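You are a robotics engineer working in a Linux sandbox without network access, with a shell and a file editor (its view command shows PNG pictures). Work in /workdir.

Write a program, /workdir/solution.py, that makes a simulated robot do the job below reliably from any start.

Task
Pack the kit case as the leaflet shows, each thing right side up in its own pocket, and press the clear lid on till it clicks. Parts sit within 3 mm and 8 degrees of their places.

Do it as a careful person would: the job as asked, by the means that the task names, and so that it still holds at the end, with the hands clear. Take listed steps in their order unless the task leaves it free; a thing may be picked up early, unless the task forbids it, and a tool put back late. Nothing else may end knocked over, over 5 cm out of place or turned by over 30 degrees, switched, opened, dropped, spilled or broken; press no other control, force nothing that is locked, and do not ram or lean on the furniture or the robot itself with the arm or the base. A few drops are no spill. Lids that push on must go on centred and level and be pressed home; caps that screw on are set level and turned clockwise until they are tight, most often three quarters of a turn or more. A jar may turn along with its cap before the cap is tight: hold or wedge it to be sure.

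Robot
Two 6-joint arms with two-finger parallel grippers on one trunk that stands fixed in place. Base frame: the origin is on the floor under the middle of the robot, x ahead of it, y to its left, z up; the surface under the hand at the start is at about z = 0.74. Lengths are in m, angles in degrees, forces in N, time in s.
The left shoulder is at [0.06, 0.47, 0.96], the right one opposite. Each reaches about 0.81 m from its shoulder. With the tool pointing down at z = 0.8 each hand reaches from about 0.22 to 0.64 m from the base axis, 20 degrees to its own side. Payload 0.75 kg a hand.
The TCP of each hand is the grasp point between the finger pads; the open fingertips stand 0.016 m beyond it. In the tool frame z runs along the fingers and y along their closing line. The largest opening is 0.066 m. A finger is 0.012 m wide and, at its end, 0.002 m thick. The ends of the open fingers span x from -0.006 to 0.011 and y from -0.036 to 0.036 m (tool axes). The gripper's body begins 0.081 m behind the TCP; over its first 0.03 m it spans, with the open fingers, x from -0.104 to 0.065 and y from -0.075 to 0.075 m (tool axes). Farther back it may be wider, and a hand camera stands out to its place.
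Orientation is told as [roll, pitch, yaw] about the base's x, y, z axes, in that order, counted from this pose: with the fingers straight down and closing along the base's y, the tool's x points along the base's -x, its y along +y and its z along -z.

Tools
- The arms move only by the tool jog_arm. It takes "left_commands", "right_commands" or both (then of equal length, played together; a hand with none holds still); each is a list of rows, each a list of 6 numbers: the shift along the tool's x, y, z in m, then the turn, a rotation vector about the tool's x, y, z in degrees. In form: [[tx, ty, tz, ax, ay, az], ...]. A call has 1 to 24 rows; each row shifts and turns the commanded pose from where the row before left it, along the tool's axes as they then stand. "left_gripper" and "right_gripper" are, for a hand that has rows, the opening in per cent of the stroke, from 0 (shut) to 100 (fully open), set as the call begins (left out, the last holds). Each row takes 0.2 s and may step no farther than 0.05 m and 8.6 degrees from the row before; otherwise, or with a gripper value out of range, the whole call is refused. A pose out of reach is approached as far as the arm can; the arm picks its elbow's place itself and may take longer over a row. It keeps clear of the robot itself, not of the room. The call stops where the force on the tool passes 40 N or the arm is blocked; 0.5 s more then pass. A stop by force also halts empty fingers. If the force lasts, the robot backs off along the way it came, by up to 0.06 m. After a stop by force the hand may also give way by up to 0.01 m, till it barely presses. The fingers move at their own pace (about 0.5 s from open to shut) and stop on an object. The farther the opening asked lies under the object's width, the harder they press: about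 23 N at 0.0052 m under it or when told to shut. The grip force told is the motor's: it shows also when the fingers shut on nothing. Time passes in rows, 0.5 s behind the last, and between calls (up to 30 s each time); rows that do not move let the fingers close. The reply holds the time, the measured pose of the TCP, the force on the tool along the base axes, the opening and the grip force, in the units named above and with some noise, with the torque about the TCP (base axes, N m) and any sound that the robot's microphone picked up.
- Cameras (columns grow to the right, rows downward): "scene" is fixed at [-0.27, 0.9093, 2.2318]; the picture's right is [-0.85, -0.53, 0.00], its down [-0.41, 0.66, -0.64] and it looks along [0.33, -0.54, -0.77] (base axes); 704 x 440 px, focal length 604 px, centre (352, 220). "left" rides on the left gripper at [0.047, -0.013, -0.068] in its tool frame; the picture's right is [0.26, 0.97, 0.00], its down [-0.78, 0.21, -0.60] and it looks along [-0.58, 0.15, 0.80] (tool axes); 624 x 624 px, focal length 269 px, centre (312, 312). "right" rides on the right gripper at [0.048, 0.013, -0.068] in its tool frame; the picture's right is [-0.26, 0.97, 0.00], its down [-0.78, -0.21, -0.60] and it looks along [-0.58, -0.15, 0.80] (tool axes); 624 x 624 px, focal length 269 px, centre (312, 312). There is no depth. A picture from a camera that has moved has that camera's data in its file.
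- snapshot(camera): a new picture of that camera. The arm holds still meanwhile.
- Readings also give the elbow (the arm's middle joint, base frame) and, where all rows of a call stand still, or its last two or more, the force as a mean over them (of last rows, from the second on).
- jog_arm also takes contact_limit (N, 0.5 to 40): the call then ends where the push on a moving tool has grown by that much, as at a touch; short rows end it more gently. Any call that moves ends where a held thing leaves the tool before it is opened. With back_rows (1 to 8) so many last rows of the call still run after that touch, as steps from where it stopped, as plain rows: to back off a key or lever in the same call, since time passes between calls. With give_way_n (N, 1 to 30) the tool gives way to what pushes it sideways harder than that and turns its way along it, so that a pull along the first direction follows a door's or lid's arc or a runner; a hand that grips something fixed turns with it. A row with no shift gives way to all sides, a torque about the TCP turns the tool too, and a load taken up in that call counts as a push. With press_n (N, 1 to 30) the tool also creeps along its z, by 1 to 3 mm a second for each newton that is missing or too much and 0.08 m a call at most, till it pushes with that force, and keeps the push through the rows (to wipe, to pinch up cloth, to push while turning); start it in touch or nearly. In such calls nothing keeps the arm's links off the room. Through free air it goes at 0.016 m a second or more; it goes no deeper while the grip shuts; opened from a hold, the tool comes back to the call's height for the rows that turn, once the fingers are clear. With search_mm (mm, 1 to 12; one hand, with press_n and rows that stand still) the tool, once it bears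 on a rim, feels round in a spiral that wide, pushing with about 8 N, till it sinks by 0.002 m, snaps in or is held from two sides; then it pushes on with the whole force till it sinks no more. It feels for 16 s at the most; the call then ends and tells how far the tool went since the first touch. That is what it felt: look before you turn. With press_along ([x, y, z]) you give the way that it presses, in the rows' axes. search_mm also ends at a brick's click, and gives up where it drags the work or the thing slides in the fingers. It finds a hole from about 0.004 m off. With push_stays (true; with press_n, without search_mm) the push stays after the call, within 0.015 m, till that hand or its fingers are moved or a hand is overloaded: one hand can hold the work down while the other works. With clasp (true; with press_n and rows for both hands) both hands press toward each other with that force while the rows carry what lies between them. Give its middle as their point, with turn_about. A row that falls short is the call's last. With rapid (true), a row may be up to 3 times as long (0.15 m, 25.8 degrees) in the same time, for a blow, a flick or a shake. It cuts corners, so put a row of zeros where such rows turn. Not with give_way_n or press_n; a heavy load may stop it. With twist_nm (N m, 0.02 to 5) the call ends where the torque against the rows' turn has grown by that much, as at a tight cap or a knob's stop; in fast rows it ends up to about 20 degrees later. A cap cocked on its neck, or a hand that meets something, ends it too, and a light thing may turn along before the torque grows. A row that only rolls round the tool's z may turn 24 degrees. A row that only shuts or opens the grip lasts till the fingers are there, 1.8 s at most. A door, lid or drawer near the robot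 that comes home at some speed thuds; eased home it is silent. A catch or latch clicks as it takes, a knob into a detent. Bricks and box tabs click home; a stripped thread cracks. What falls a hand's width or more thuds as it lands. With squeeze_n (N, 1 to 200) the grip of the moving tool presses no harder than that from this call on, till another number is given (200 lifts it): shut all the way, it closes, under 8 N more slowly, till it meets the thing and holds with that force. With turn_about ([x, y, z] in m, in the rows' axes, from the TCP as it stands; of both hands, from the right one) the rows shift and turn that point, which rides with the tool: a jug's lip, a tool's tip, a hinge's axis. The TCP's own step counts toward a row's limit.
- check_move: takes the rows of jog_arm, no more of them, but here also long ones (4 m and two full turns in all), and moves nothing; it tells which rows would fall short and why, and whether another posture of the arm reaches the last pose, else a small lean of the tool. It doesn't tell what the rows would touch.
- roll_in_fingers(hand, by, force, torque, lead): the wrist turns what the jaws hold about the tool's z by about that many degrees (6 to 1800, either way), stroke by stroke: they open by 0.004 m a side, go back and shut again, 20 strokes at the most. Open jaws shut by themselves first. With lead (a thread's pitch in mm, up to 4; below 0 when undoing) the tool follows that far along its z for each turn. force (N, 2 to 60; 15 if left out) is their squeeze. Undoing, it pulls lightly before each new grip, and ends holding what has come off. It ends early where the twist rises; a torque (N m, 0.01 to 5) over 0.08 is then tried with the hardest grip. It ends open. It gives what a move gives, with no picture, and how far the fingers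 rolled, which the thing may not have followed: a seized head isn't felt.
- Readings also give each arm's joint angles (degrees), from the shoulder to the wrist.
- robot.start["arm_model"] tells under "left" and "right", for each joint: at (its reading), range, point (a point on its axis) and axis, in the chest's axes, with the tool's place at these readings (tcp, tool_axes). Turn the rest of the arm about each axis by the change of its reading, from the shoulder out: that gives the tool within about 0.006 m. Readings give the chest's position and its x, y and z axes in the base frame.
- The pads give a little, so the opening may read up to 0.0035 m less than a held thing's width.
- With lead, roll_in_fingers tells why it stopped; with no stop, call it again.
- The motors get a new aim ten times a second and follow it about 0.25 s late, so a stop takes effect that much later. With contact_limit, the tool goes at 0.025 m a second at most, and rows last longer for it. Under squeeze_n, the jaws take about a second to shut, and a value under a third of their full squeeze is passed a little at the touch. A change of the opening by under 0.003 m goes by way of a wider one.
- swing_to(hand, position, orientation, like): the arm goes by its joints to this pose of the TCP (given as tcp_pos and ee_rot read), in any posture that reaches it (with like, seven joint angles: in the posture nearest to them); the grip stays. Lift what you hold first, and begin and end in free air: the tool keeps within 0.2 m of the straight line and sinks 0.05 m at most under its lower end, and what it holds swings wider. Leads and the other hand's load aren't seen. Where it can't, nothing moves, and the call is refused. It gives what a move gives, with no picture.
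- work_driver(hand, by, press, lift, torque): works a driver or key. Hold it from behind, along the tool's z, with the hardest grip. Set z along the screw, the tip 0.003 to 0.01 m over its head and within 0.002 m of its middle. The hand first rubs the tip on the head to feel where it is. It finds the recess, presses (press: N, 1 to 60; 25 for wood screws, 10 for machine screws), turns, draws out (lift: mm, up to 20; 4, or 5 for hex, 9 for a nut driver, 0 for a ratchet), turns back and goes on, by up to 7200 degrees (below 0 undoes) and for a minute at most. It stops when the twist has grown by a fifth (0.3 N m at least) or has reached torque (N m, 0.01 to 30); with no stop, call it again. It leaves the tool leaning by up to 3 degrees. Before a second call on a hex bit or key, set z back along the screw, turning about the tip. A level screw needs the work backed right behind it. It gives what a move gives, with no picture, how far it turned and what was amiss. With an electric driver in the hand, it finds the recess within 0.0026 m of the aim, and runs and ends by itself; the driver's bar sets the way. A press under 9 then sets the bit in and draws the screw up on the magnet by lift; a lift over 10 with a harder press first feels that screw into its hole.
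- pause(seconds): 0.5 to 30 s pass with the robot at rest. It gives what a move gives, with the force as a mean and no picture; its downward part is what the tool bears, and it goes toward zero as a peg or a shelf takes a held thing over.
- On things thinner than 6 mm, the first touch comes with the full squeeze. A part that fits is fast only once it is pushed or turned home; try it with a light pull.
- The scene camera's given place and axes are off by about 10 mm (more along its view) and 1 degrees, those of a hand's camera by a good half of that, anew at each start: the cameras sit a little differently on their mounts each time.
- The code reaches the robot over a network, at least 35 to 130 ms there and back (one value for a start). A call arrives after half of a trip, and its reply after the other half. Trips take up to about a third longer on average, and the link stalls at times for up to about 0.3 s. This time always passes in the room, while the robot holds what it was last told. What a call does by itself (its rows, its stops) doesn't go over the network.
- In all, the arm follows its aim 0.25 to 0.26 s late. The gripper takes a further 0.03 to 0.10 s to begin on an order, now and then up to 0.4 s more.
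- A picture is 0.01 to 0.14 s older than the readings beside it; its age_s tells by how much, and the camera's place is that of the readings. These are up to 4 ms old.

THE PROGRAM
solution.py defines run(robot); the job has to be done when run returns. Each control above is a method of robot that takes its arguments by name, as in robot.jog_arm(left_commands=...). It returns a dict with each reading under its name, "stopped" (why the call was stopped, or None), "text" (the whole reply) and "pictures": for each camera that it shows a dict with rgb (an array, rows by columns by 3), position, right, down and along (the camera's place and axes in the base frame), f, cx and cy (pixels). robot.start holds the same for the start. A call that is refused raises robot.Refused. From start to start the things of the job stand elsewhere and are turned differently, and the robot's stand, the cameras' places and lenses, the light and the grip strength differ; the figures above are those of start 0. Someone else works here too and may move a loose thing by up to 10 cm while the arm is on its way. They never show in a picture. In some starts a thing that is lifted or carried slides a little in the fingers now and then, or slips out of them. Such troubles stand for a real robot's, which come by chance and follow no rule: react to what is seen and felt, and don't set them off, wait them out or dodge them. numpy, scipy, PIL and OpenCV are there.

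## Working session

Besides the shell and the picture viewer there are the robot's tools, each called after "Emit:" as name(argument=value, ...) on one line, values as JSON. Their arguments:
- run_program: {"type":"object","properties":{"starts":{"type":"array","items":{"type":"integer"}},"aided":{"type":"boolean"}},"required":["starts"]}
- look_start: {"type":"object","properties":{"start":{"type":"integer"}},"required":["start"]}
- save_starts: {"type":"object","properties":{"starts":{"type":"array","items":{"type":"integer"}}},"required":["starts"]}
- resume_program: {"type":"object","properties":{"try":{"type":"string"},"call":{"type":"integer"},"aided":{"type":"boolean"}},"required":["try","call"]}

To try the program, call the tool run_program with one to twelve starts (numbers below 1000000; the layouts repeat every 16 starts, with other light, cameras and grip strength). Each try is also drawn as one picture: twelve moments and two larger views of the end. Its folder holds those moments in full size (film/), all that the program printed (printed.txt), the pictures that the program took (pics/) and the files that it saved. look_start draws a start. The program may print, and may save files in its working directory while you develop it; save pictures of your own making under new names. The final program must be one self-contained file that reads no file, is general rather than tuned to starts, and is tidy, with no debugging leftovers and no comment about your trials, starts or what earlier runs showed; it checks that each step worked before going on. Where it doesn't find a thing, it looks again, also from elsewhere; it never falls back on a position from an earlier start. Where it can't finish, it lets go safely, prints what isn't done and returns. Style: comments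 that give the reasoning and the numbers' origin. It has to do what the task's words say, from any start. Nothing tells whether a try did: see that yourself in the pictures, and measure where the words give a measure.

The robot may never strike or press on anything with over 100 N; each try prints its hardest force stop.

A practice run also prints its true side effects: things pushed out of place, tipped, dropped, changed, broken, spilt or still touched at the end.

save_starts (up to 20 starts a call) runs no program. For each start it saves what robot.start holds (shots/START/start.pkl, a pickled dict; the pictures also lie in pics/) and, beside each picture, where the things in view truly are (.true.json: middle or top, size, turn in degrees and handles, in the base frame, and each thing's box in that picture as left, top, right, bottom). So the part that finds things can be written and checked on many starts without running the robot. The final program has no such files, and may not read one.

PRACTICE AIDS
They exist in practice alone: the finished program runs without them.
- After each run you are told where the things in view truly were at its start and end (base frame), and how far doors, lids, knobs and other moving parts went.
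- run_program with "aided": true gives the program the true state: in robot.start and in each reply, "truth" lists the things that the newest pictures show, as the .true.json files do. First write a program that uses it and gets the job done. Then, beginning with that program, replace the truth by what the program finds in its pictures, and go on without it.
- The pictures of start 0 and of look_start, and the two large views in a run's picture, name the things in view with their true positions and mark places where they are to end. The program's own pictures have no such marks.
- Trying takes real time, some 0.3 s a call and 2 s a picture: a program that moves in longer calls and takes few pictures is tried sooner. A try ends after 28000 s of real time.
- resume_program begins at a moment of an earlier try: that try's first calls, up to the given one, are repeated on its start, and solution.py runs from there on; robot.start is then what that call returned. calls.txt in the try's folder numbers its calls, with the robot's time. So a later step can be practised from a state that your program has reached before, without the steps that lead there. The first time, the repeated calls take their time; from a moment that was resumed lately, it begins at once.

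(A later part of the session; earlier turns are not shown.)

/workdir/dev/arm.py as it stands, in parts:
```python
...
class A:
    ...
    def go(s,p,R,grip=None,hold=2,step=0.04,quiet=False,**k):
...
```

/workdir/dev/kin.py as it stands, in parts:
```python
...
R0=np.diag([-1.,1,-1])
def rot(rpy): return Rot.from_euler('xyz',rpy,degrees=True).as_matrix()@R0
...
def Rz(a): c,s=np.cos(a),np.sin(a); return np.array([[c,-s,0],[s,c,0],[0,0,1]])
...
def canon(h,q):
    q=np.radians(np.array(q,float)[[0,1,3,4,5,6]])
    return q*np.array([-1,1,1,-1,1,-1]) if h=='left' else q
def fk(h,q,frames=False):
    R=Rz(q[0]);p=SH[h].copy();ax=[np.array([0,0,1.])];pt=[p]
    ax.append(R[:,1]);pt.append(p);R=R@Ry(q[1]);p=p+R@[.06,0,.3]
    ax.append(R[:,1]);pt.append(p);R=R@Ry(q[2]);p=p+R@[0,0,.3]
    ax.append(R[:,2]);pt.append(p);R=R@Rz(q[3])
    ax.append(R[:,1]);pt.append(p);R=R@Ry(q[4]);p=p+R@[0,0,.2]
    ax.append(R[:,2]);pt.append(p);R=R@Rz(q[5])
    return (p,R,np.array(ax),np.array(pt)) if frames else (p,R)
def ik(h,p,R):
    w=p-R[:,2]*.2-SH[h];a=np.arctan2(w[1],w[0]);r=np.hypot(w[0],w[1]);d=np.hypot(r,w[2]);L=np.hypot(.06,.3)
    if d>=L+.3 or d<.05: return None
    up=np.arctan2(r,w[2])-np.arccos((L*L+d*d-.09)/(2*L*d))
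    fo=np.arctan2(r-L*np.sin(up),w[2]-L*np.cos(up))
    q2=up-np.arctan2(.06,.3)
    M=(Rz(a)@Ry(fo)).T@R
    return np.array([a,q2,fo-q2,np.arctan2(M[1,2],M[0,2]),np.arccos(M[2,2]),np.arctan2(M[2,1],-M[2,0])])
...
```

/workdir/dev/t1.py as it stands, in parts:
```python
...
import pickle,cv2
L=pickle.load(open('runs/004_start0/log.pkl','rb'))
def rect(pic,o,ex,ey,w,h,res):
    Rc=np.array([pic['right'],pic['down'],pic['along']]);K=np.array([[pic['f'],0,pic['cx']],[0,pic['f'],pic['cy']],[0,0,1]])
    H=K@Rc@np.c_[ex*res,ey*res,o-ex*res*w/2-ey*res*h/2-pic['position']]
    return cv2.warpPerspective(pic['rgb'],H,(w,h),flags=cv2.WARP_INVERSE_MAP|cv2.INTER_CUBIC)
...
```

View /tmp/a.png

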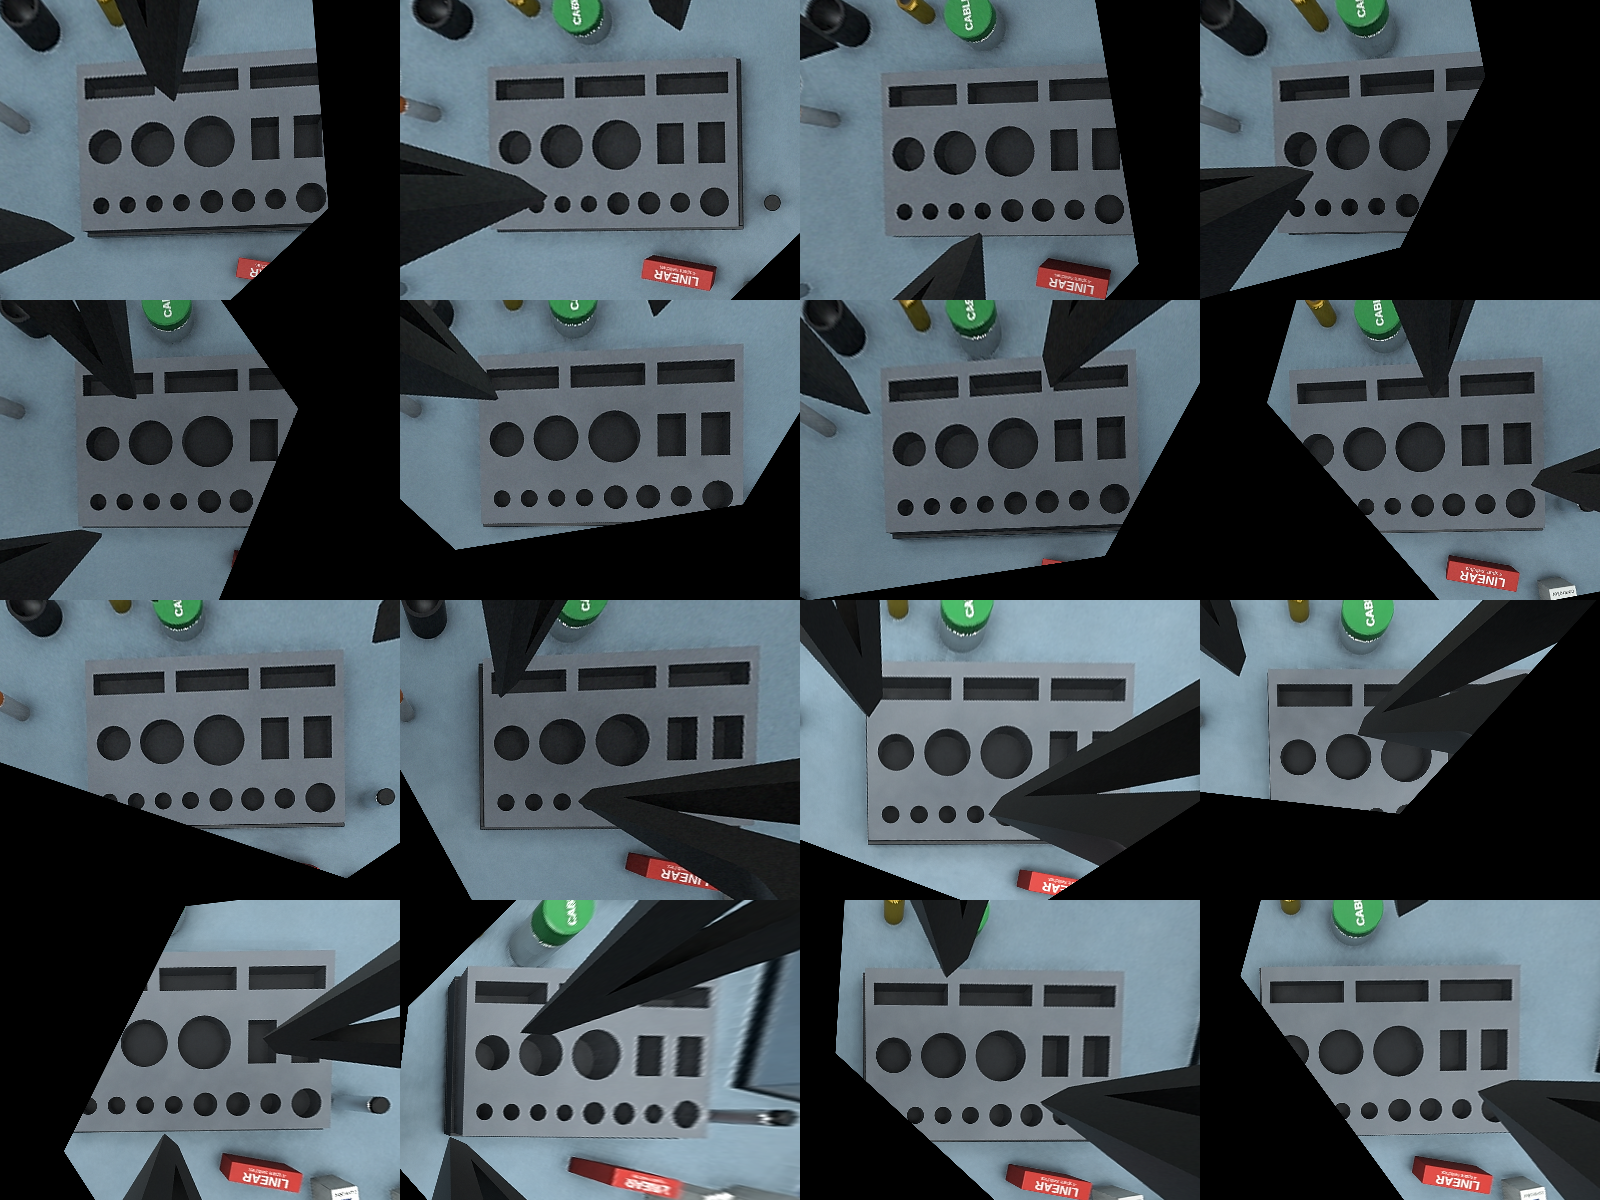

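```bash
cd /workdir; cat > dev/t2.py <<'E'
import sys;sys.path.insert(0,'dev')
from kin import *
import pickle,cv2
from scipy.optimize import least_squares
from scipy.ndimage import map_coordinates
L=pickle.load(open('runs/004_start0/log.pkl','rb'))
C=[l for l in L if l['tag']=='cal']
# model in mm, case frame x along long side, y toward boxes
P=[('c',-109,-60,17.5),('c',-83,-60,17.5),('c',-57,-60,17.5),('c',-30,-60,17.5),('c',1,-60,24),('c',33,-60,24),('c',65,-60,20.5),('c',101,-60,30),
('c',-104,-1,35),('c',-55,-1,45),('c',2,-1,51),('r',58,-1,28,42),('r',101,-1,28,42),('r',-85,59,74,22),('r',0,59,74,22),('r',85,59,74,22)]
def pts(P):
    X=[];N=[];I=[]
    for i,p in enumerate(P):
        if p[0]=='c':
            a=np.linspace(0,2*np.pi,32,endpoint=False);n=np.c_[np.cos(a),np.sin(a)];X.append(np.array(p[1:3])+n*p[3]/2);N.append(n)
        else:
            t=np.linspace(-.8,.8,8);o=np.ones(8)
            u=np.r_[np.c_[o,t],np.c_[-o,t],np.c_[t,o],np.c_[t,-o]];n=np.r_[np.c_[o,0*o],np.c_[-o,0*o],np.c_[0*o,o],np.c_[0*o,-o]]
            X.append(np.array(p[1:3])+u*np.array(p[3:5])/2);N.append(n)
        I.append(np.full(32,i))
    z=lambda a:np.c_[np.vstack(a),np.zeros(32*len(P))]
    return z(X)/1000,z(N),np.concatenate(I)
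def proj(X,pose,intr):
    Y=X@Rot.from_rotvec(pose[:3]).as_matrix().T+pose[3:];u=Y[:,:2]/Y[:,2:]
    return u*(1+intr[3]*(u**2).sum(1,keepdims=True))*intr[0]+intr[1:3]
def edges(g,X,N,pose,intr,rng):
    u=proj(X,pose,intr);T=np.cross([0,0,1],N);t=proj(X+T*1e-4,pose,intr)-u;t/=np.linalg.norm(t,axis=1)[:,None];n=np.c_[t[:,1],-t[:,0]]
    n*=np.sign((n*(proj(X+N*1e-4,pose,intr)-u)).sum(1))[:,None]
    s=np.arange(-rng-2,rng+2.01,.25);S=u[:,None]+n[:,None]*s[None,:,None]
    v=sum(map_coordinates(g,[S[...,1]+k*t[:,1:2],S[...,0]+k*t[:,0:1]],order=1,cval=0) for k in(-1,0,1))/3
    d=v[:,8:]-v[:,:-8];d=d[:,4:-4];k=d.argmax(1);a=np.arange(len(k));kk=np.clip(k,1,d.shape[1]-2)
    lo=v[a,np.clip(k+8-8,0,len(s)-1)];hi=v[a,np.clip(k+8+8,0,len(s)-1)];mid=(lo+hi)/2
    off=np.zeros(len(k))
    for i in a:
        seg=v[i,k[i]+4:k[i]+13];off[i]=np.interp(mid[i],np.maximum.accumulate(seg),s[k[i]+4:k[i]+13])
    good=(hi>1.35*lo)&(hi>60)&(k==kk)&(S.min((1,2))>1)&(S.max((1,2))<622)&(lo>10)
    return u+n*off[:,None],n,good
intr=np.array([269.1,311.5,311.5,0]);Rk=Rz(-np.pi/2);ck=np.array([.418,-.07,.762])
X,N,I=pts(P);poses=[]
M=np.zeros((300,400),np.float32);cv2.rectangle(M,(72,66),(328,234),1,-1)
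for p in P:
    if p[0]=='c':cv2.circle(M,(200+p[1],150-p[2]),int(p[3]/2),-1.5,-1)
    else:cv2.rectangle(M,(200+p[1]-p[3]//2,150-p[2]-p[4]//2),(200+p[1]+p[3]//2,150-p[2]+p[4]//2),-1.5,-1)
for l in C:
    pic=l['pic'];Rc=np.array([pic['right'],pic['down'],pic['along']]);Rc=Rot.from_matrix(Rc).as_matrix()
    g=l['g']=cv2.cvtColor(pic['rgb'],cv2.COLOR_RGB2GRAY).astype(np.float32)
    best=None
    gx=cv2.GaussianBlur(g,(0,0),2)
    for a in np.arange(-6,7,1.5):
      for sc in (-.012,-.006,0,.006):
        G=np.array(np.meshgrid(np.arange(-24,25,2.),np.arange(-24,25,2.),[sc*1000])).reshape(3,-1).T/1000
        R=Rc@Rk@Rz(np.radians(a));t=Rc@(ck-pic['position'])+G@R.T
        sco=0
        for sg in(1,-1):
            Y=((X+sg*N*.003)[::4]@R.T)[None]+t[:,None];u=Y[...,:2]/Y[...,2:]*269.1+311.5
            sco=sco+sg*map_coordinates(gx,[u[...,1],u[...,0]],order=0,mode='nearest')
        sco=np.clip(sco,-10,40).sum(1);k=sco.argmax()
        if best is None or sco[k]>best[0]:best=(sco[k],np.r_[Rot.from_matrix(R).as_rotvec(),t[k]])
    pose=best[1]
    for rng in(8,6,4,3,2):
        e,n,good=edges(g,X,N,pose,intr,rng)
        pose=least_squares(lambda p:((proj(X[good],p,intr)-e[good])*n[good]).sum(1),pose,loss='cauchy',f_scale=rng/3,x_scale=.01).x
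    poses.append(pose)
def unpack(v):
    Q=[];k=0
    for p in P:Q.append((p[0],*v[k:k+len(p)-1]));k+=len(p)-1
    return Q
v=np.array([x for p in P for x in p[1:]],float);v0=v.copy();poses=np.array(poses)
for it in range(5):
    X,N,I=pts(unpack(v));E=[edges(l['g'],X,N,p,intr,3 if it<2 else 2) for l,p in zip(C,poses)]
    def res1(X,p,intr,E):e,n,g=E;return ((proj(X[g],p,intr)-e[g])*n[g]).sum(1)
    nv=len(v);n=nv+4+6*len(C);H=np.zeros((n,n));b=np.zeros(n);rms=[]
    Xd=[pts(unpack(v+np.eye(nv)[k]*1e-3))[0] for k in range(nv)]
    for j,(p,e) in enumerate(zip(poses,E)):
        r=res1(X,p,intr,e);w=1/(1+(r/.4)**2)
        J=np.array([(res1(x,p,intr,e)-r)/1e-3 for x in Xd]+[(res1(X,p,intr+np.eye(4)[k]*1e-4,e)-r)/1e-4 for k in range(4)]+[(res1(X,p+np.eye(6)[k]*1e-6,intr,e)-r)/1e-6 for k in range(6)]).T
        ix=np.r_[np.arange(nv+4),nv+4+6*j+np.arange(6)];H[np.ix_(ix,ix)]+=J.T@(J*w[:,None]);b[ix]+=J.T@(w*r);rms.append((len(r),np.median(np.abs(r)).round(2)))
    H[np.arange(nv),np.arange(nv)]+=.01;b[:nv]+=.01*(v-v0)
    d=-np.linalg.solve(H,b);v+=d[:nv];intr+=d[nv:nv+4];poses+=d[nv+4:].reshape(-1,6)
    print(intr)
print([(a,float(b)) for a,b in rms])
for p in unpack(v):print(p[0],np.array(p[1:]).round(2))
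pickle.dump((poses,v,intr,rms),open('/tmp/ba.pkl','wb'))
E
time python3 dev/t2.py
```

```text
[268.6497 311.5459 311.4433  -0.0005]
[268.7442 311.5167 311.3466  -0.0002]
[268.7756 311.5082 311.3409  -0.0001]
[268.7787 311.5063 311.3362  -0.0001]
[268.7776 311.5057 311.3335  -0.0001]
[(475, 0.06), (473, 0.06), (512, 0.08), (469, 0.07), (444, 0.06), (512, 0.07), (477, 0.08), (411, 0.06), (264, 0.08), (317, 0.08), (405, 0.1), (512, 0.06), (377, 0.07), (507, 0.08), (455, 0.09), (497, 0.06), (401, 0.09), (489, 0.08), (502, 0.06), (484, 0.06), (503, 0.06), (422, 0.06), (491, 0.07), (480, 0.05), (481, 0.05), (510, 0.07), (421, 0.06), (361, 0.06), (413, 0.06), (409, 0.09), (347, 0.06), (487, 0.06), (494, 0.08), (150, 0.1), (389, 0.1), (438, 0.1), (403, 0.06), (411, 0.08), (336, 0.06), (462, 0.15), (329, 0.07), (396, 0.06), (422, 0.06), (331, 0.07), (291, 0.06), (396, 0.06), (437, 0.06), (512, 0.11), (474, 0.07), (455, 0.06), (268, 0.08), (484, 0.06), (394, 0.05), (429, 0.1), (321, 0.06), (399, 0.06)]
c [-110.78  -60.27   17.23]
c [-82.94 -60.27  17.23]
c [-55.09 -60.27  17.22]
c [-27.25 -60.27  17.21]
c [  3.58 -60.27  23.16]
c [ 35.41 -60.27  23.16]
c [ 67.23 -60.27  20.19]
c [102.02 -60.27  29.13]
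c [-104.84   -0.6    35.05]
c [-55.11  -0.61  44.95]
c [ 2.59 -0.61 50.9 ]
r [58.28 -0.62 27.28 41.13]
r [100.04  -0.62  27.27  41.12]
r [-87.94  59.08  73.01  21.24]
r [-3.37 59.08 72.98 21.23]
r [81.17 59.06 72.97 21.22]
real	0m16.800s
user	0m18.279s
sys	0m0.248s
```

```bash
cd /workdir; cat > dev/t3.py <<'E'
import sys;sys.path.insert(0,'dev')
from kin import *
import pickle
from scipy.optimize import least_squares
L=pickle.load(open('runs/004_start0/log.pkl','rb'))
C=[l for l in L if l['tag']=='cal']
poses,v,intr,rms=pickle.load(open('/tmp/ba.pkl','rb'))
rv=lambda R:Rot.from_matrix(R).as_rotvec()
ex=lambda v:Rot.from_rotvec(v).as_matrix()
D=[]
for l,ps,r in zip(C,poses,rms):
    h=l['h'];Rk=Rz(-np.pi/2);ck=np.array([.418,-.07,.762])
    R=ex(ps[:3]);c=-R.T@ps[3:]-np.array([-.0034,-.0006,0])
    Rw=Rk@R.T;cw=ck+Rk@c*1.008
    pic=l['pic'];Rc=Rot.from_matrix(np.array([pic['right'],pic['down'],pic['along']]).T).as_matrix()
    q=canon(h,l['rd'][h+'_joint angles']);qc=ik(h,*l['cmd'])
    p,Rt=np.array(l['rd'][h+'_tcp_pos']),rot(l['rd'][h+'_ee_rot'])
    A=Rz(q[0])
    print(h[0],np.degrees(q).round(0),'dq',np.degrees(q-qc).round(2),'dp',(A.T@(cw-pic['position'])*1000).round(1),'dR',np.degrees(A.T@rv(Rw@Rc.T)).round(1),((Rt.T@(pic['position']-p))*1000).round(1))
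    D.append(dict(h=h,q=q,qc=qc,p=p,Rt=Rt,cw=cw,Rw=Rw,cp=pic['position'],Rc=Rc,n=r[0]))
pickle.dump(D,open('/tmp/D.pkl','wb'))
E
python3 dev/t3.py
```

```text
r [54. 22. 94.  6. 51. -7.] dq [ 0.05  1.48 -0.56 -0.54  0.35  0.32] dp [-6.2  5.8  0.3] dR [ 1.8 -1.3 -1.3] [ 47.2  12.6 -67.4]
r [47. 27. 84. -4. 70. 39.] dq [ 0.16 -0.74  0.45 -0.04 -0.1  -0.06] dp [-4.3  9.2  1.2] dR [ 2. -1. -1.] [ 47.3  12.9 -67.6]
r [ 55.   8. 106. -11.  49. -38.] dq [ 0.14  1.4  -0.72 -0.61  0.79  0.89] dp [-7.6 -0.  -2.1] dR [ 2.  -1.5 -1.1] [ 47.3  12.7 -67.3]
r [ 37.  19.  85.  10.  77. -22.] dq [ 0.02 -0.63  0.48  0.22 -0.25 -0.38] dp [-9.   2.   0.4] dR [ 2.  -1.2 -0.9] [ 47.2  12.5 -67.5]
r [ 44.  15. 102.   3.  39. -30.] dq [-0.19  1.36 -0.39  0.45  0.3  -0.07] dp [-6.7  1.2 -2.4] dR [ 1.8 -1.4 -1.4] [ 47.3  12.6 -67.2]
r [ 64.  21.  85. -12.  68.  28.] dq [-0.15 -0.84  0.91 -0.19 -0.25  0.03] dp [-5.1  8.9  0.3] dR [ 2.1 -1.2 -0.8] [ 47.5  12.9 -67.6]
r [ 44.  16.  99.   4.  46. -74.] dq [ 0.14  1.24 -0.38 -0.26 -0.    0.37] dp [-5.2 -4.5 -2.3] dR [ 2.  -1.5 -1.3] [ 47.4  12.6 -67.7]
r [ 44.  35.  60.  -7.  87. -40.] dq [ 0.17 -0.07 -0.4   0.23  0.44 -0.1 ] dp [-9.8 -1.7 -1.2] dR [ 2.1 -1.4 -0.5] [ 47.4  12.6 -67.3]
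r [ 51.  31.  86. -12.  38. -62.] dq [-0.01  1.71 -0.54 -0.32  0.46  0.28] dp [-5.4 -4.6 -1.7] dR [ 1.9 -1.6 -1.2] [ 47.7  12.7 -67.4]
r [ 53.  30.  97. -14.  27. -15.] dq [ 0.02  1.89 -0.72  0.04  0.53  0.26] dp [-6.2  1.5 -3.1] dR [ 1.7 -1.4 -1.5] [ 47.2  12.7 -67.3]
r [ 39.  32.  75.  -5.  68. -69.] dq [-0.05 -0.67  0.55  0.67 -0.37  0.05] dp [-7.1 -5.  -2.2] dR [ 2.1 -1.4 -0.9] [ 47.4  12.6 -67.6]
r [ 50.  15.  96.   8.  57. -19.] dq [ 0.04  1.56 -0.64 -0.34  0.56  0.22] dp [-7.2  4.2  0.1] dR [ 1.9 -1.4 -1.2] [ 47.5  12.4 -67.1]
r [ 50.  49.  49.   7.  87. -31.] dq [ 0.1  -0.58  0.43 -0.08 -0.03  0.2 ] dp [-9.6  1.1  0.3] dR [ 2.1 -1.5 -0.7] [ 47.3  12.3 -67.5]
r [ 43.  12. 122.  24.  21. -90.] dq [ 0.09  1.01 -0.33  0.21  0.3  -0.24] dp [-4.  -4.4 -2.9] dR [ 1.4 -1.5 -2. ] [ 47.6  12.7 -67.5]
r [ 49.   5. 126.   7.  26.  18.] dq [-0.09  1.02 -0.4   0.03 -0.01  0.11] dp [-2.8  8.6  0.2] dR [ 1.5 -1.1 -1.7] [ 47.3  12.5 -67.5]
r [53. 41. 60. -8. 75. 31.] dq [-0.13 -0.45  0.07  0.15  0.19  0.11] dp [-5.2  8.2  0.6] dR [ 2.1 -1.1 -0.7] [ 47.4  12.4 -67.6]
r [ 44.  36.  78.   9.  63. -69.] dq [ 0.04  1.36 -0.44  0.16 -0.13  0.12] dp [-6.4 -2.9 -1.9] dR [ 2.  -1.5 -1.2] [ 47.5  12.5 -67.4]
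r [ 42.   2. 120.  18.  41.  32.] dq [-0.11  1.17 -0.41  0.78  0.07 -0.6 ] dp [-1.2  9.1  4. ] dR [ 1.7 -1.  -1.5] [ 47.4  12.6 -67.3]
r [ 51.  17. 107.   5.  31.  25.] dq [-0.09 -0.82  0.53  0.24  0.43  0.28] dp [-2.3  8.3  1.3] dR [ 1.7 -1.1 -1.5] [ 47.4  12.6 -67.2]
r [ 46.  37.  67.   2.  79. -47.] dq [-0.13 -0.65  0.48  0.26 -0.17  0.44] dp [-8.8 -1.1 -1. ] dR [ 2.1 -1.5 -0.8] [ 47.1  12.3 -67.7]
r [ 56.  10. 115. -17.  36.  63.] dq [-0.06  1.24 -0.67  0.49  0.25 -0.21] dp [ 0.  10.   0.8] dR [ 1.9 -1.  -1.4] [ 47.7  12.5 -67.6]
r [44. 25. 95.  6. 50. 76.] dq [ 0.07 -0.71  0.22  0.37  0.21 -0.34] dp [3.  8.6 4.3] dR [ 2.  -0.9 -1.3] [ 47.5  13.1 -67.5]
r [47. 48. 52.  0. 81. 40.] dq [-0.13 -0.17 -0.33  0.41  0.19  0.26] dp [-4.6  8.6  2.2] dR [ 2.1 -1.1 -0.7] [ 47.5  13.  -67.5]
r [30. 20. 93. 16. 59. 17.] dq [-0.02  1.7  -0.61  0.32  0.44 -0.1 ] dp [-5.   6.4  2.4] dR [ 1.8 -1.  -1.2] [ 47.3  12.5 -67.6]
r [49. 19. 88. -7. 60. 57.] dq [-0.21  0.1   0.61  0.49 -0.03 -0.09] dp [-1.7  9.   2. ] dR [ 2.1 -1.  -0.9] [ 47.8  13.1 -67.3]
r [47. 22. 78.  3. 76. -6.] dq [ 0.07 -0.83  0.62  0.07 -0.42  0.26] dp [-8.5  4.6  0.5] dR [ 2.  -1.3 -0.7] [ 47.5  12.6 -67.6]
r [ 53.  61.  22.  -5. 107. -47.] dq [-0.1   0.96 -3.04  0.02  1.58  0.08] dp [-10.6  -1.8  -0.3] dR [ 2.2 -1.5 -0.2] [ 47.2  12.4 -67.6]
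r [ 58.  51.  48.  -4.  74. 107.] dq [-0.21  2.31 -1.01  0.16  0.48 -0.18] dp [5.1 7.5 5. ] dR [ 2.5 -1.1 -0.7] [ 47.7  12.6 -67.4]
l [-60.  29.  80.  14.  52. -78.] dq [ 0.14 -0.44 -0.57  0.03  0.51  0.06] dp [-1.1 14.5  0.4] dR [-1.5  0.5  0.1] [ 47.6 -12.7 -68.1]
l [-49.  26.  90. -13.  45.   1.] dq [-0.19  1.86 -0.5   0.03 -0.37 -0.26] dp [7.2 7.3 1.7] dR [-1.7  0.3  0.2] [ 47.5 -12.9 -68. ]
l [-60.  48.  50.   7.  81. -25.] dq [ 0.17 -0.74  0.73  0.17 -0.35  0.38] dp [ 4.8  9.8 -0.5] dR [-2.3  0.6 -0.3] [ 47.7 -12.7 -68.1]
l [-55.  44.  53. -10.  63. -32.] dq [-0.15  2.26 -0.37  0.16  0.25  0.55] dp [ 5.7 11.7  1.2] dR [-1.8  0.1 -0.4] [ 47.8 -13.  -68.3]
l [-48.  34.  71. -14.  56.  74.] dq [-0.22  2.07 -0.43  0.27  0.14 -0.07] dp [ 3.4 -2.3  1.1] dR [-1.6  0.5 -0.2] [ 47.4 -12.6 -68.1]
l [-54.  64.  25.   9.  92. -31.] dq [-0.21  0.86 -2.28  0.13  1.27  0.42] dp [ 5.2 11.9 -0.1] dR [-2.4  0.6 -0.7] [ 48.  -12.8 -68.2]
l [-53.  43.  76.  -9.  38. -39.] dq [-0.07  2.31 -0.88  0.26  0.7   0.14] dp [ 4.8 13.4  0.7] dR [-1.5  0.1  0.3] [ 47.8 -12.8 -68.4]
l [-49.  38.  79.   3.  38.  89.] dq [-0.21  2.11 -0.53 -0.1   0.24  0.15] dp [-0.2 -1.5 -3. ] dR [-1.2  0.8  0.5] [ 47.  -12.5 -68.2]
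l [-63.  68.  16.   9.  92.  71.] dq [ 0.14  1.42 -3.06  0.33  1.24  0.53] dp [ 3.  -1.1 -4. ] dR [-1.9  1.  -0.7] [ 47.1 -12.9 -68. ]
l [-70.  54.  40.  12.  79. -81.] dq [ 0.09  2.26 -0.1   0.19 -0.29  0.51] dp [-2.7 14.   0. ] dR [-1.9  0.4 -0.5] [ 47.8 -12.9 -68.3]
l [-50.  40.  66.   0.  56.  28.] dq [-0.03  1.99 -0.27  0.29  0.02  0.21] dp [7.  2.7 0.6] dR [-1.8  0.7 -0.1] [ 47.7 -12.8 -68.2]
l [-47.  27. 107. -31.  24.  91.] dq [-0.05  1.53 -0.56  0.77  0.37 -0.55] dp [ 3.6 -1.4  1.6] dR [-1.1  0.5  0.7] [ 47.5 -12.7 -68.6]
l [-66.  48.  63.   4.  41. -40.] dq [ 0.38 -0.35  0.48 -0.03 -0.31  0.76] dp [ 4.1 13.   1.9] dR [-1.5  0.4  0.1] [ 48.  -12.9 -68.3]
l [-61.  50.  45.   7.  60. -66.] dq [-0.25 -0.75  1.15 -0.02 -0.74  0.39] dp [ 1.1 14.6  0.8] dR [-1.6  0.4 -0.4] [ 48.  -12.7 -68.2]
l [-53.  39.  69.  -9.  54.   8.] dq [ 0.06  2.23 -0.75 -0.1   0.08  0.34] dp [7.5 5.9 1.5] dR [-1.8  0.4 -0.1] [ 47.5 -13.  -68.2]
l [-51.  60.  34.  -8.  76.  31.] dq [-0.08 -0.41  0.59 -0.04 -0.36  0.17] dp [7.4 2.4 0.6] dR [-2.   0.5 -0.6] [ 47.4 -13.  -68.1]
l [-52.  23.  97.   7.  33. -64.] dq [ 0.38  1.96 -0.83 -0.41  0.43  0.89] dp [ 1.9 14.5  0.6] dR [-1.3  0.3  0.5] [ 48.  -12.5 -68.1]
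l [-52.  59.  22.  -7.  87.  16.] dq [ 0.17  0.79 -2.    0.13  1.01 -0.02] dp [8.  4.3 1.2] dR [-2.   0.4 -1. ] [ 47.8 -13.  -68. ]
l [-58.  60.  14.  -5.  90. -11.] dq [-0.01  2.74 -5.95  0.41  3.17  0.14] dp [6.8 8.7 1.7] dR [-1.9  0.3 -1.3] [ 47.7 -13.  -68.1]
l [-57.  25.  79.   7.  67.  43.] dq [-0.22  1.92 -0.69  0.17  0.57  0.01] dp [ 4.4 -0.3 -2.4] dR [-1.9  0.9 -0.1] [ 47.3 -12.7 -68.1]
l [-65.  41.  61.   7.  60. -53.] dq [ 0.21 -0.55  0.64  0.13 -0.09  0.41] dp [ 2.4 13.1  0.9] dR [-1.8  0.4 -0.2] [ 48.2 -12.6 -68.1]
l [-60.  42.  68.  -1.  54. -98.] dq [-0.09 -0.54 -0.1   0.11 -0.01  0.37] dp [-3.6 14.6 -1.8] dR [-1.5  0.1  0.1] [ 48.1 -12.5 -68.1]
l [-47.  41.  75. -16.  46. -81.] dq [-0.01  2.17 -0.69 -0.23  0.27  0.54] dp [-0.5 14.5 -1.9] dR [-1.5 -0.1  0.3] [ 47.8 -12.3 -67.9]
l [-60.  47.  51.  -4.  67. -10.] dq [ 0.13 -0.5   0.43  0.19 -0.09  0.  ] dp [6.5 8.3 0.9] dR [-2.   0.4 -0.4] [ 47.5 -13.1 -68.3]
l [-53.  58.  32.  -0.  92. -24.] dq [-0.21  0.11 -0.78  0.1   0.23  0.22] dp [ 5.7 10.6 -0.8] dR [-2.4  0.4 -0.6] [ 48.1 -13.1 -68.3]
l [-49.  53.  50. -10.  66.  82.] dq [-0.24  1.23  0.01  0.36  0.3  -0.25] dp [ 2.3 -2.8 -0.2] dR [-1.7  0.6 -0.3] [ 47.1 -12.9 -68. ]
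l [-49.  52.  48.   4.  74.  22.] dq [-0.03  1.56 -0.59  0.17  0.43  0.21] dp [ 7.2  3.5 -1.1] dR [-2.1  0.7 -0.3] [ 47.6 -12.9 -68.3]
l [-68.  48.  43.  11.  79.  35.] dq [-0.17  1.79 -0.62  0.51  0.48 -0.06] dp [ 5.4  1.9 -2.1] dR [-2.   1.  -0.5] [ 47.3 -13.  -68.2]
```

```bash
cd /workdir; cat > dev/t4.py <<'E'
import sys;sys.path.insert(0,'dev')
from kin import *
import pickle
from scipy.optimize import least_squares
D=pickle.load(open('/tmp/D.pkl','rb'))
rv=lambda R:Rot.from_matrix(R).as_rotvec()
ex=lambda v:Rot.from_rotvec(v).as_matrix()
def grav(h,q):
    p,R,ax,pt=fk(h,q,True)
    ms=[(1,.8,(pt[1]+pt[2])/2),(2,.8,(pt[2]+pt[3])/2),(4,.3,pt[4]+R[:,2]*.04),(5,.7,pt[4]+R[:,2]*.1)]
    return np.array([sum(ax[j]@np.cross(c-pt[j],[0,0,-9.8*m]) for k,m,c in ms if k>=j) for j in range(6)])
for d in D:d['g']=grav(d['h'],d['q']);d['f']=fk(d['h'],d['q'])
names=dict(off=6,sag=6,back=6,cam=6,base=6,gain=6,sc=1,lnk=6)
def model(d,P):
    h=d['h'];q=d['q']
    dq=P['off']+P['sag']*d['g']+P['back']*np.tanh(d['g']*20)+P['gain']*(q-[0,.5,1.3,0,1,0])
    p1,R1,ax,pt=fk(h,q+dq,True);p0,R0_=d['f']
    p1=p1+(pt[2]-pt[1])*P['lnk'][0]+(pt[3]-pt[2])*P['lnk'][1]+ax[1]*P['lnk'][2]
    c=d['Rt'].T@(d['cp']-d['p']);Rc=d['Rt'].T@d['Rc']
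    cp=d['cp']+(p1+R1@(c+P['cam'][:3]))-(p0+R0_@c);Rw=R1@ex(P['cam'][3:])@R0_.T@d['Rc']
    ck=np.array([.418,-.07,.762]);B=ex(P['base'][3:])
    return np.r_[((ck+B@(cp-ck)*(1+P['sc'])+P['base'][:3])-d['cw'])*1000,np.degrees(rv(B@Rw@d['Rw'].T))*3]
for use in [['off','cam'],['off','cam','sag'],['off','cam','sag','sc','base'],['off','cam','sag','sc','base','back'],['off','cam','sag','sc','base','gain']]:
  for h in ['left','right']:
    S=[d for d in D if d['h']==h and d['n']>260]
    def un(x):
        P={k:np.zeros(n) for k,n in names.items()};i=0
        for k in use:P[k]=x[i:i+names[k]];i+=names[k]
        return P
    r=least_squares(lambda x:np.r_[np.concatenate([model(d,un(x)) for d in S]),x*10],np.zeros(sum(names[k] for k in use)),x_scale=.01)
    e=r.fun[:6*len(S)].reshape(-1,6);print(h,use,'rms',e.std(0)/[1,1,1,3,3,3]);P=un(r.x)
    for k in use:print('    ',k,(P[k]*(np.array([1000]*3+[57.3]*3) if k in('cam','base') else 57.3 if k!='sc' else 1)).round(3))
E
python3 dev/t4.py
```

```text
left ['off', 'cam'] rms [0.3153 0.3242 0.1946 0.0354 0.06   0.0167]
     off [ 1.001 -0.212  0.279 -2.075  0.427  0.737]
     cam [-8.394  1.847  2.378  0.332  0.085  0.9  ]
right ['off', 'cam'] rms [0.722  1.0319 0.9788 0.0727 0.0888 0.1216]
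     off [-0.391 -0.86   0.525  2.303 -0.81   0.202]
     cam [ 7.897  2.774  3.385  0.215 -0.052 -0.365]
left ['off', 'cam', 'sag'] rms [0.3268 0.3161 0.1881 0.0407 0.0519 0.0158]
     off [ 1.001 -0.232  0.358 -2.076  0.42   0.755]
     cam [-8.384  1.841  2.309  0.331  0.088  0.885]
     sag [ 0.     0.003 -0.021 -0.186  0.014  0.   ]
right ['off', 'cam', 'sag'] rms [0.7649 0.879  0.5508 0.1068 0.1572 0.1007]
     off [-0.399 -1.816  0.949  2.296 -0.656  0.186]
     cam [ 7.764  2.797  5.032  0.216 -0.019 -0.337]
     sag [-0.     0.091 -0.098  1.405 -0.002  0.   ]
left ['off', 'cam', 'sag', 'sc', 'base'] rms [0.1122 0.1149 0.1399 0.0168 0.0201 0.0118]
     off [ 0.391 -0.142  0.386 -2.032  0.347  0.595]
     cam [-8.528  1.57   2.879  0.321  0.068  0.683]
     sag [-0.     0.001  0.006 -0.     0.001  0.   ]
     sc [0.002]
     base [ 5.867  3.073  1.808 -0.09  -0.107  0.256]
right ['off', 'cam', 'sag', 'sc', 'base'] rms [0.1919 0.1345 0.1248 0.0216 0.0212 0.0315]
     off [-0.093 -0.261 -0.595  1.826 -0.523 -0.206]
     cam [ 7.36   2.902  2.288  0.282  0.045 -0.017]
     sag [-0.     0.009 -0.047  0.017  0.038  0.   ]
     sc [0.001]
     base [-3.853 -4.396 -2.52   0.199  0.534 -0.508]
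left ['off', 'cam', 'sag', 'sc', 'base', 'back'] rms [0.1132 0.1145 0.1396 0.0168 0.0198 0.0118]
     off [ 0.393 -0.075  0.194 -2.032  0.348  0.596]
     cam [-8.529  1.569  2.879  0.321  0.068  0.681]
     sag [ 0.     0.001  0.005 -0.078  0.004 -0.   ]
     sc [0.002]
     base [ 5.841  3.085  1.717 -0.084 -0.104  0.254]
     back [ 0.    -0.075  0.194  0.009 -0.001  0.   ]
right ['off', 'cam', 'sag', 'sc', 'base', 'back'] rms [0.1906 0.1317 0.1255 0.0228 0.0216 0.0316]
     off [-0.103 -0.132 -0.306  1.826 -0.523 -0.205]
     cam [ 7.355  2.894  2.292  0.284  0.044 -0.019]
     sag [ 0.     0.009 -0.043 -0.016  0.089  0.   ]
     sc [0.001]
     base [-3.932 -4.338 -2.567  0.197  0.537 -0.498]
     back [ 0.    -0.132 -0.306  0.003 -0.012  0.   ]
left ['off', 'cam', 'sag', 'sc', 'base', 'gain'] rms [0.1122 0.1129 0.1416 0.0169 0.0196 0.0096]
     off [ 0.412 -0.167  0.37  -2.026  0.339  0.592]
     cam [-8.496  1.562  3.001  0.322  0.067  0.682]
     sag [ 0.     0.004  0.012  0.056  0.06  -0.   ]
     sc [0.001]
     base [ 6.05   3.249  2.154 -0.101 -0.111  0.277]
     gain [0.045 0.052 0.062 0.026 0.053 0.004]
right ['off', 'cam', 'sag', 'sc', 'base', 'gain'] rms [0.1774 0.1387 0.1303 0.0198 0.0201 0.0307]
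     off [-0.149 -0.088 -0.882  1.819 -0.529 -0.206]
     cam [ 7.435  2.918  2.438  0.281  0.044 -0.021]
     sag [ 0.    -0.002  0.006  0.083  0.069 -0.   ]
     sc [-0.]
     base [-4.193 -4.291 -1.636  0.227  0.518 -0.482]
     gain [0.029 0.164 0.145 0.014 0.085 0.002]
```

```bash
cd /workdir; cat > dev/mk.sh <<'E'
cd /workdir; (sed '/^if __name__/,$d' dev/kin.py; cat dev/arm.py $1) > solution.py
E
cat > dev/e3.py <<'E'
def run(robot):
    a=A(robot,'right');h='right';T=[]
    def rec(tag,o):
        T.append((tag,o['time'],a.p.copy(),a.R.copy(),{k:v for k,v in o.items() if k.startswith(h) or k.startswith('chest')}))
    R=Rz(np.radians(45))@R0
    a.go([.42,-.1,.9],R);rec('go',a.go([.42,-.1,.83],R,hold=0))
    for i in range(10): rec('pause',robot.pause(seconds=.5))
    for i in range(8): rec('zero',a.go(a.p,R,hold=0,quiet=True))
    u=np.array([1,1,0])/2**.5;v=np.array([-1,1,0])/2**.5;w=np.array([0,0,1.])
    for nm,d,n,st in [('t',v,10,.0007),('r',u,10,.0007),('z',-w,12,.002)]:
        for sg in (1,-1,-1,1):
            for i in range(n): rec(nm+str(sg),a.go(a.p+d*st*sg,R,hold=0,quiet=True))
    pickle.dump(T,open('log.pkl','wb'))
E
sh dev/mk.sh dev/e3.py
```

```text
(no output)
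```

Emit:
run_program(starts=[0])

```text
start 0: the program ran to its end; ended at 115 s after 148 calls; force stops 0; side effects: none; picture: runs/005_start0/film.png
truly, at the start (base frame, m): kit case middle [0.418, -0.07, 0.751], turned -90.0 degrees; red switch box middle [0.285, -0.137, 0.751], turned 79.0 degrees; brown switch box middle [0.3, -0.511, 0.751], turned 139.0 degrees; blue switch box middle [0.258, -0.433, 0.751], turned -18.0 degrees; white controller pack middle [0.253, -0.218, 0.751], turned 99.0 degrees; white controller pack middle [0.248, -0.316, 0.751], turned 14.0 degrees; purple ball middle [0.453, 0.298, 0.757], turned 108.0 degrees; black ball seat middle [0.568, 0.12, 0.751], turned -10.0 degrees; cable tin middle [0.559, -0.037, 0.752], turned 7.0 degrees; tenting leg middle [0.356, -0.234, 0.757], turned -35.0 degrees; tenting leg middle [0.264, 0.192, 0.757], turned 30.0 degrees; tenting leg middle [0.377, 0.355, 0.757], turned 27.0 degrees; tenting leg middle [0.324, 0.31, 0.757], turned -21.0 degrees; brass knob middle [0.579, 0.031, 0.751], turned 140.0 degrees; brass knob middle [0.398, 0.262, 0.751], turned -60.0 degrees; screw vial middle [0.463, 0.148, 0.76], turned 14.0 degrees
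truly, at the end (base frame, m): kit case middle [0.418, -0.07, 0.751], turned -90.0 degrees; red switch box middle [0.285, -0.137, 0.751], turned 79.0 degrees; brown switch box middle [0.3, -0.511, 0.751], turned 139.0 degrees; blue switch box middle [0.258, -0.433, 0.751], turned -18.0 degrees; white controller pack middle [0.253, -0.218, 0.751], turned 99.0 degrees; white controller pack middle [0.248, -0.316, 0.751], turned 14.0 degrees; purple ball middle [0.453, 0.298, 0.757], turned 108.0 degrees; black ball seat middle [0.568, 0.12, 0.751], turned -10.0 degrees; cable tin middle [0.559, -0.037, 0.752], turned 7.0 degrees; tenting leg middle [0.356, -0.234, 0.757], turned -35.0 degrees; tenting leg middle [0.264, 0.192, 0.757], turned 30.0 degrees; tenting leg middle [0.377, 0.355, 0.757], turned 27.0 degrees; tenting leg middle [0.324, 0.31, 0.757], turned -21.0 degrees; brass knob middle [0.579, 0.031, 0.751], turned 140.0 degrees; brass knob middle [0.398, 0.262, 0.751], turned -60.0 degrees; screw vial middle [0.463, 0.148, 0.76], turned 14.0 degrees
right t 2.2 cmd [ 0.42 -0.1   0.9 ] err mm [-2.2 -1.1  3.3] rot [ 0.1 -0.  -0.1] F [-15.5, -15.7, -1.7] None []
right t 3.1 cmd [ 0.42 -0.1   0.83] err mm [2.8 3.5 8.7] rot [ 0.8 -0.6 -0.3] F [5.0, 3.4, 5.2] None []
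```

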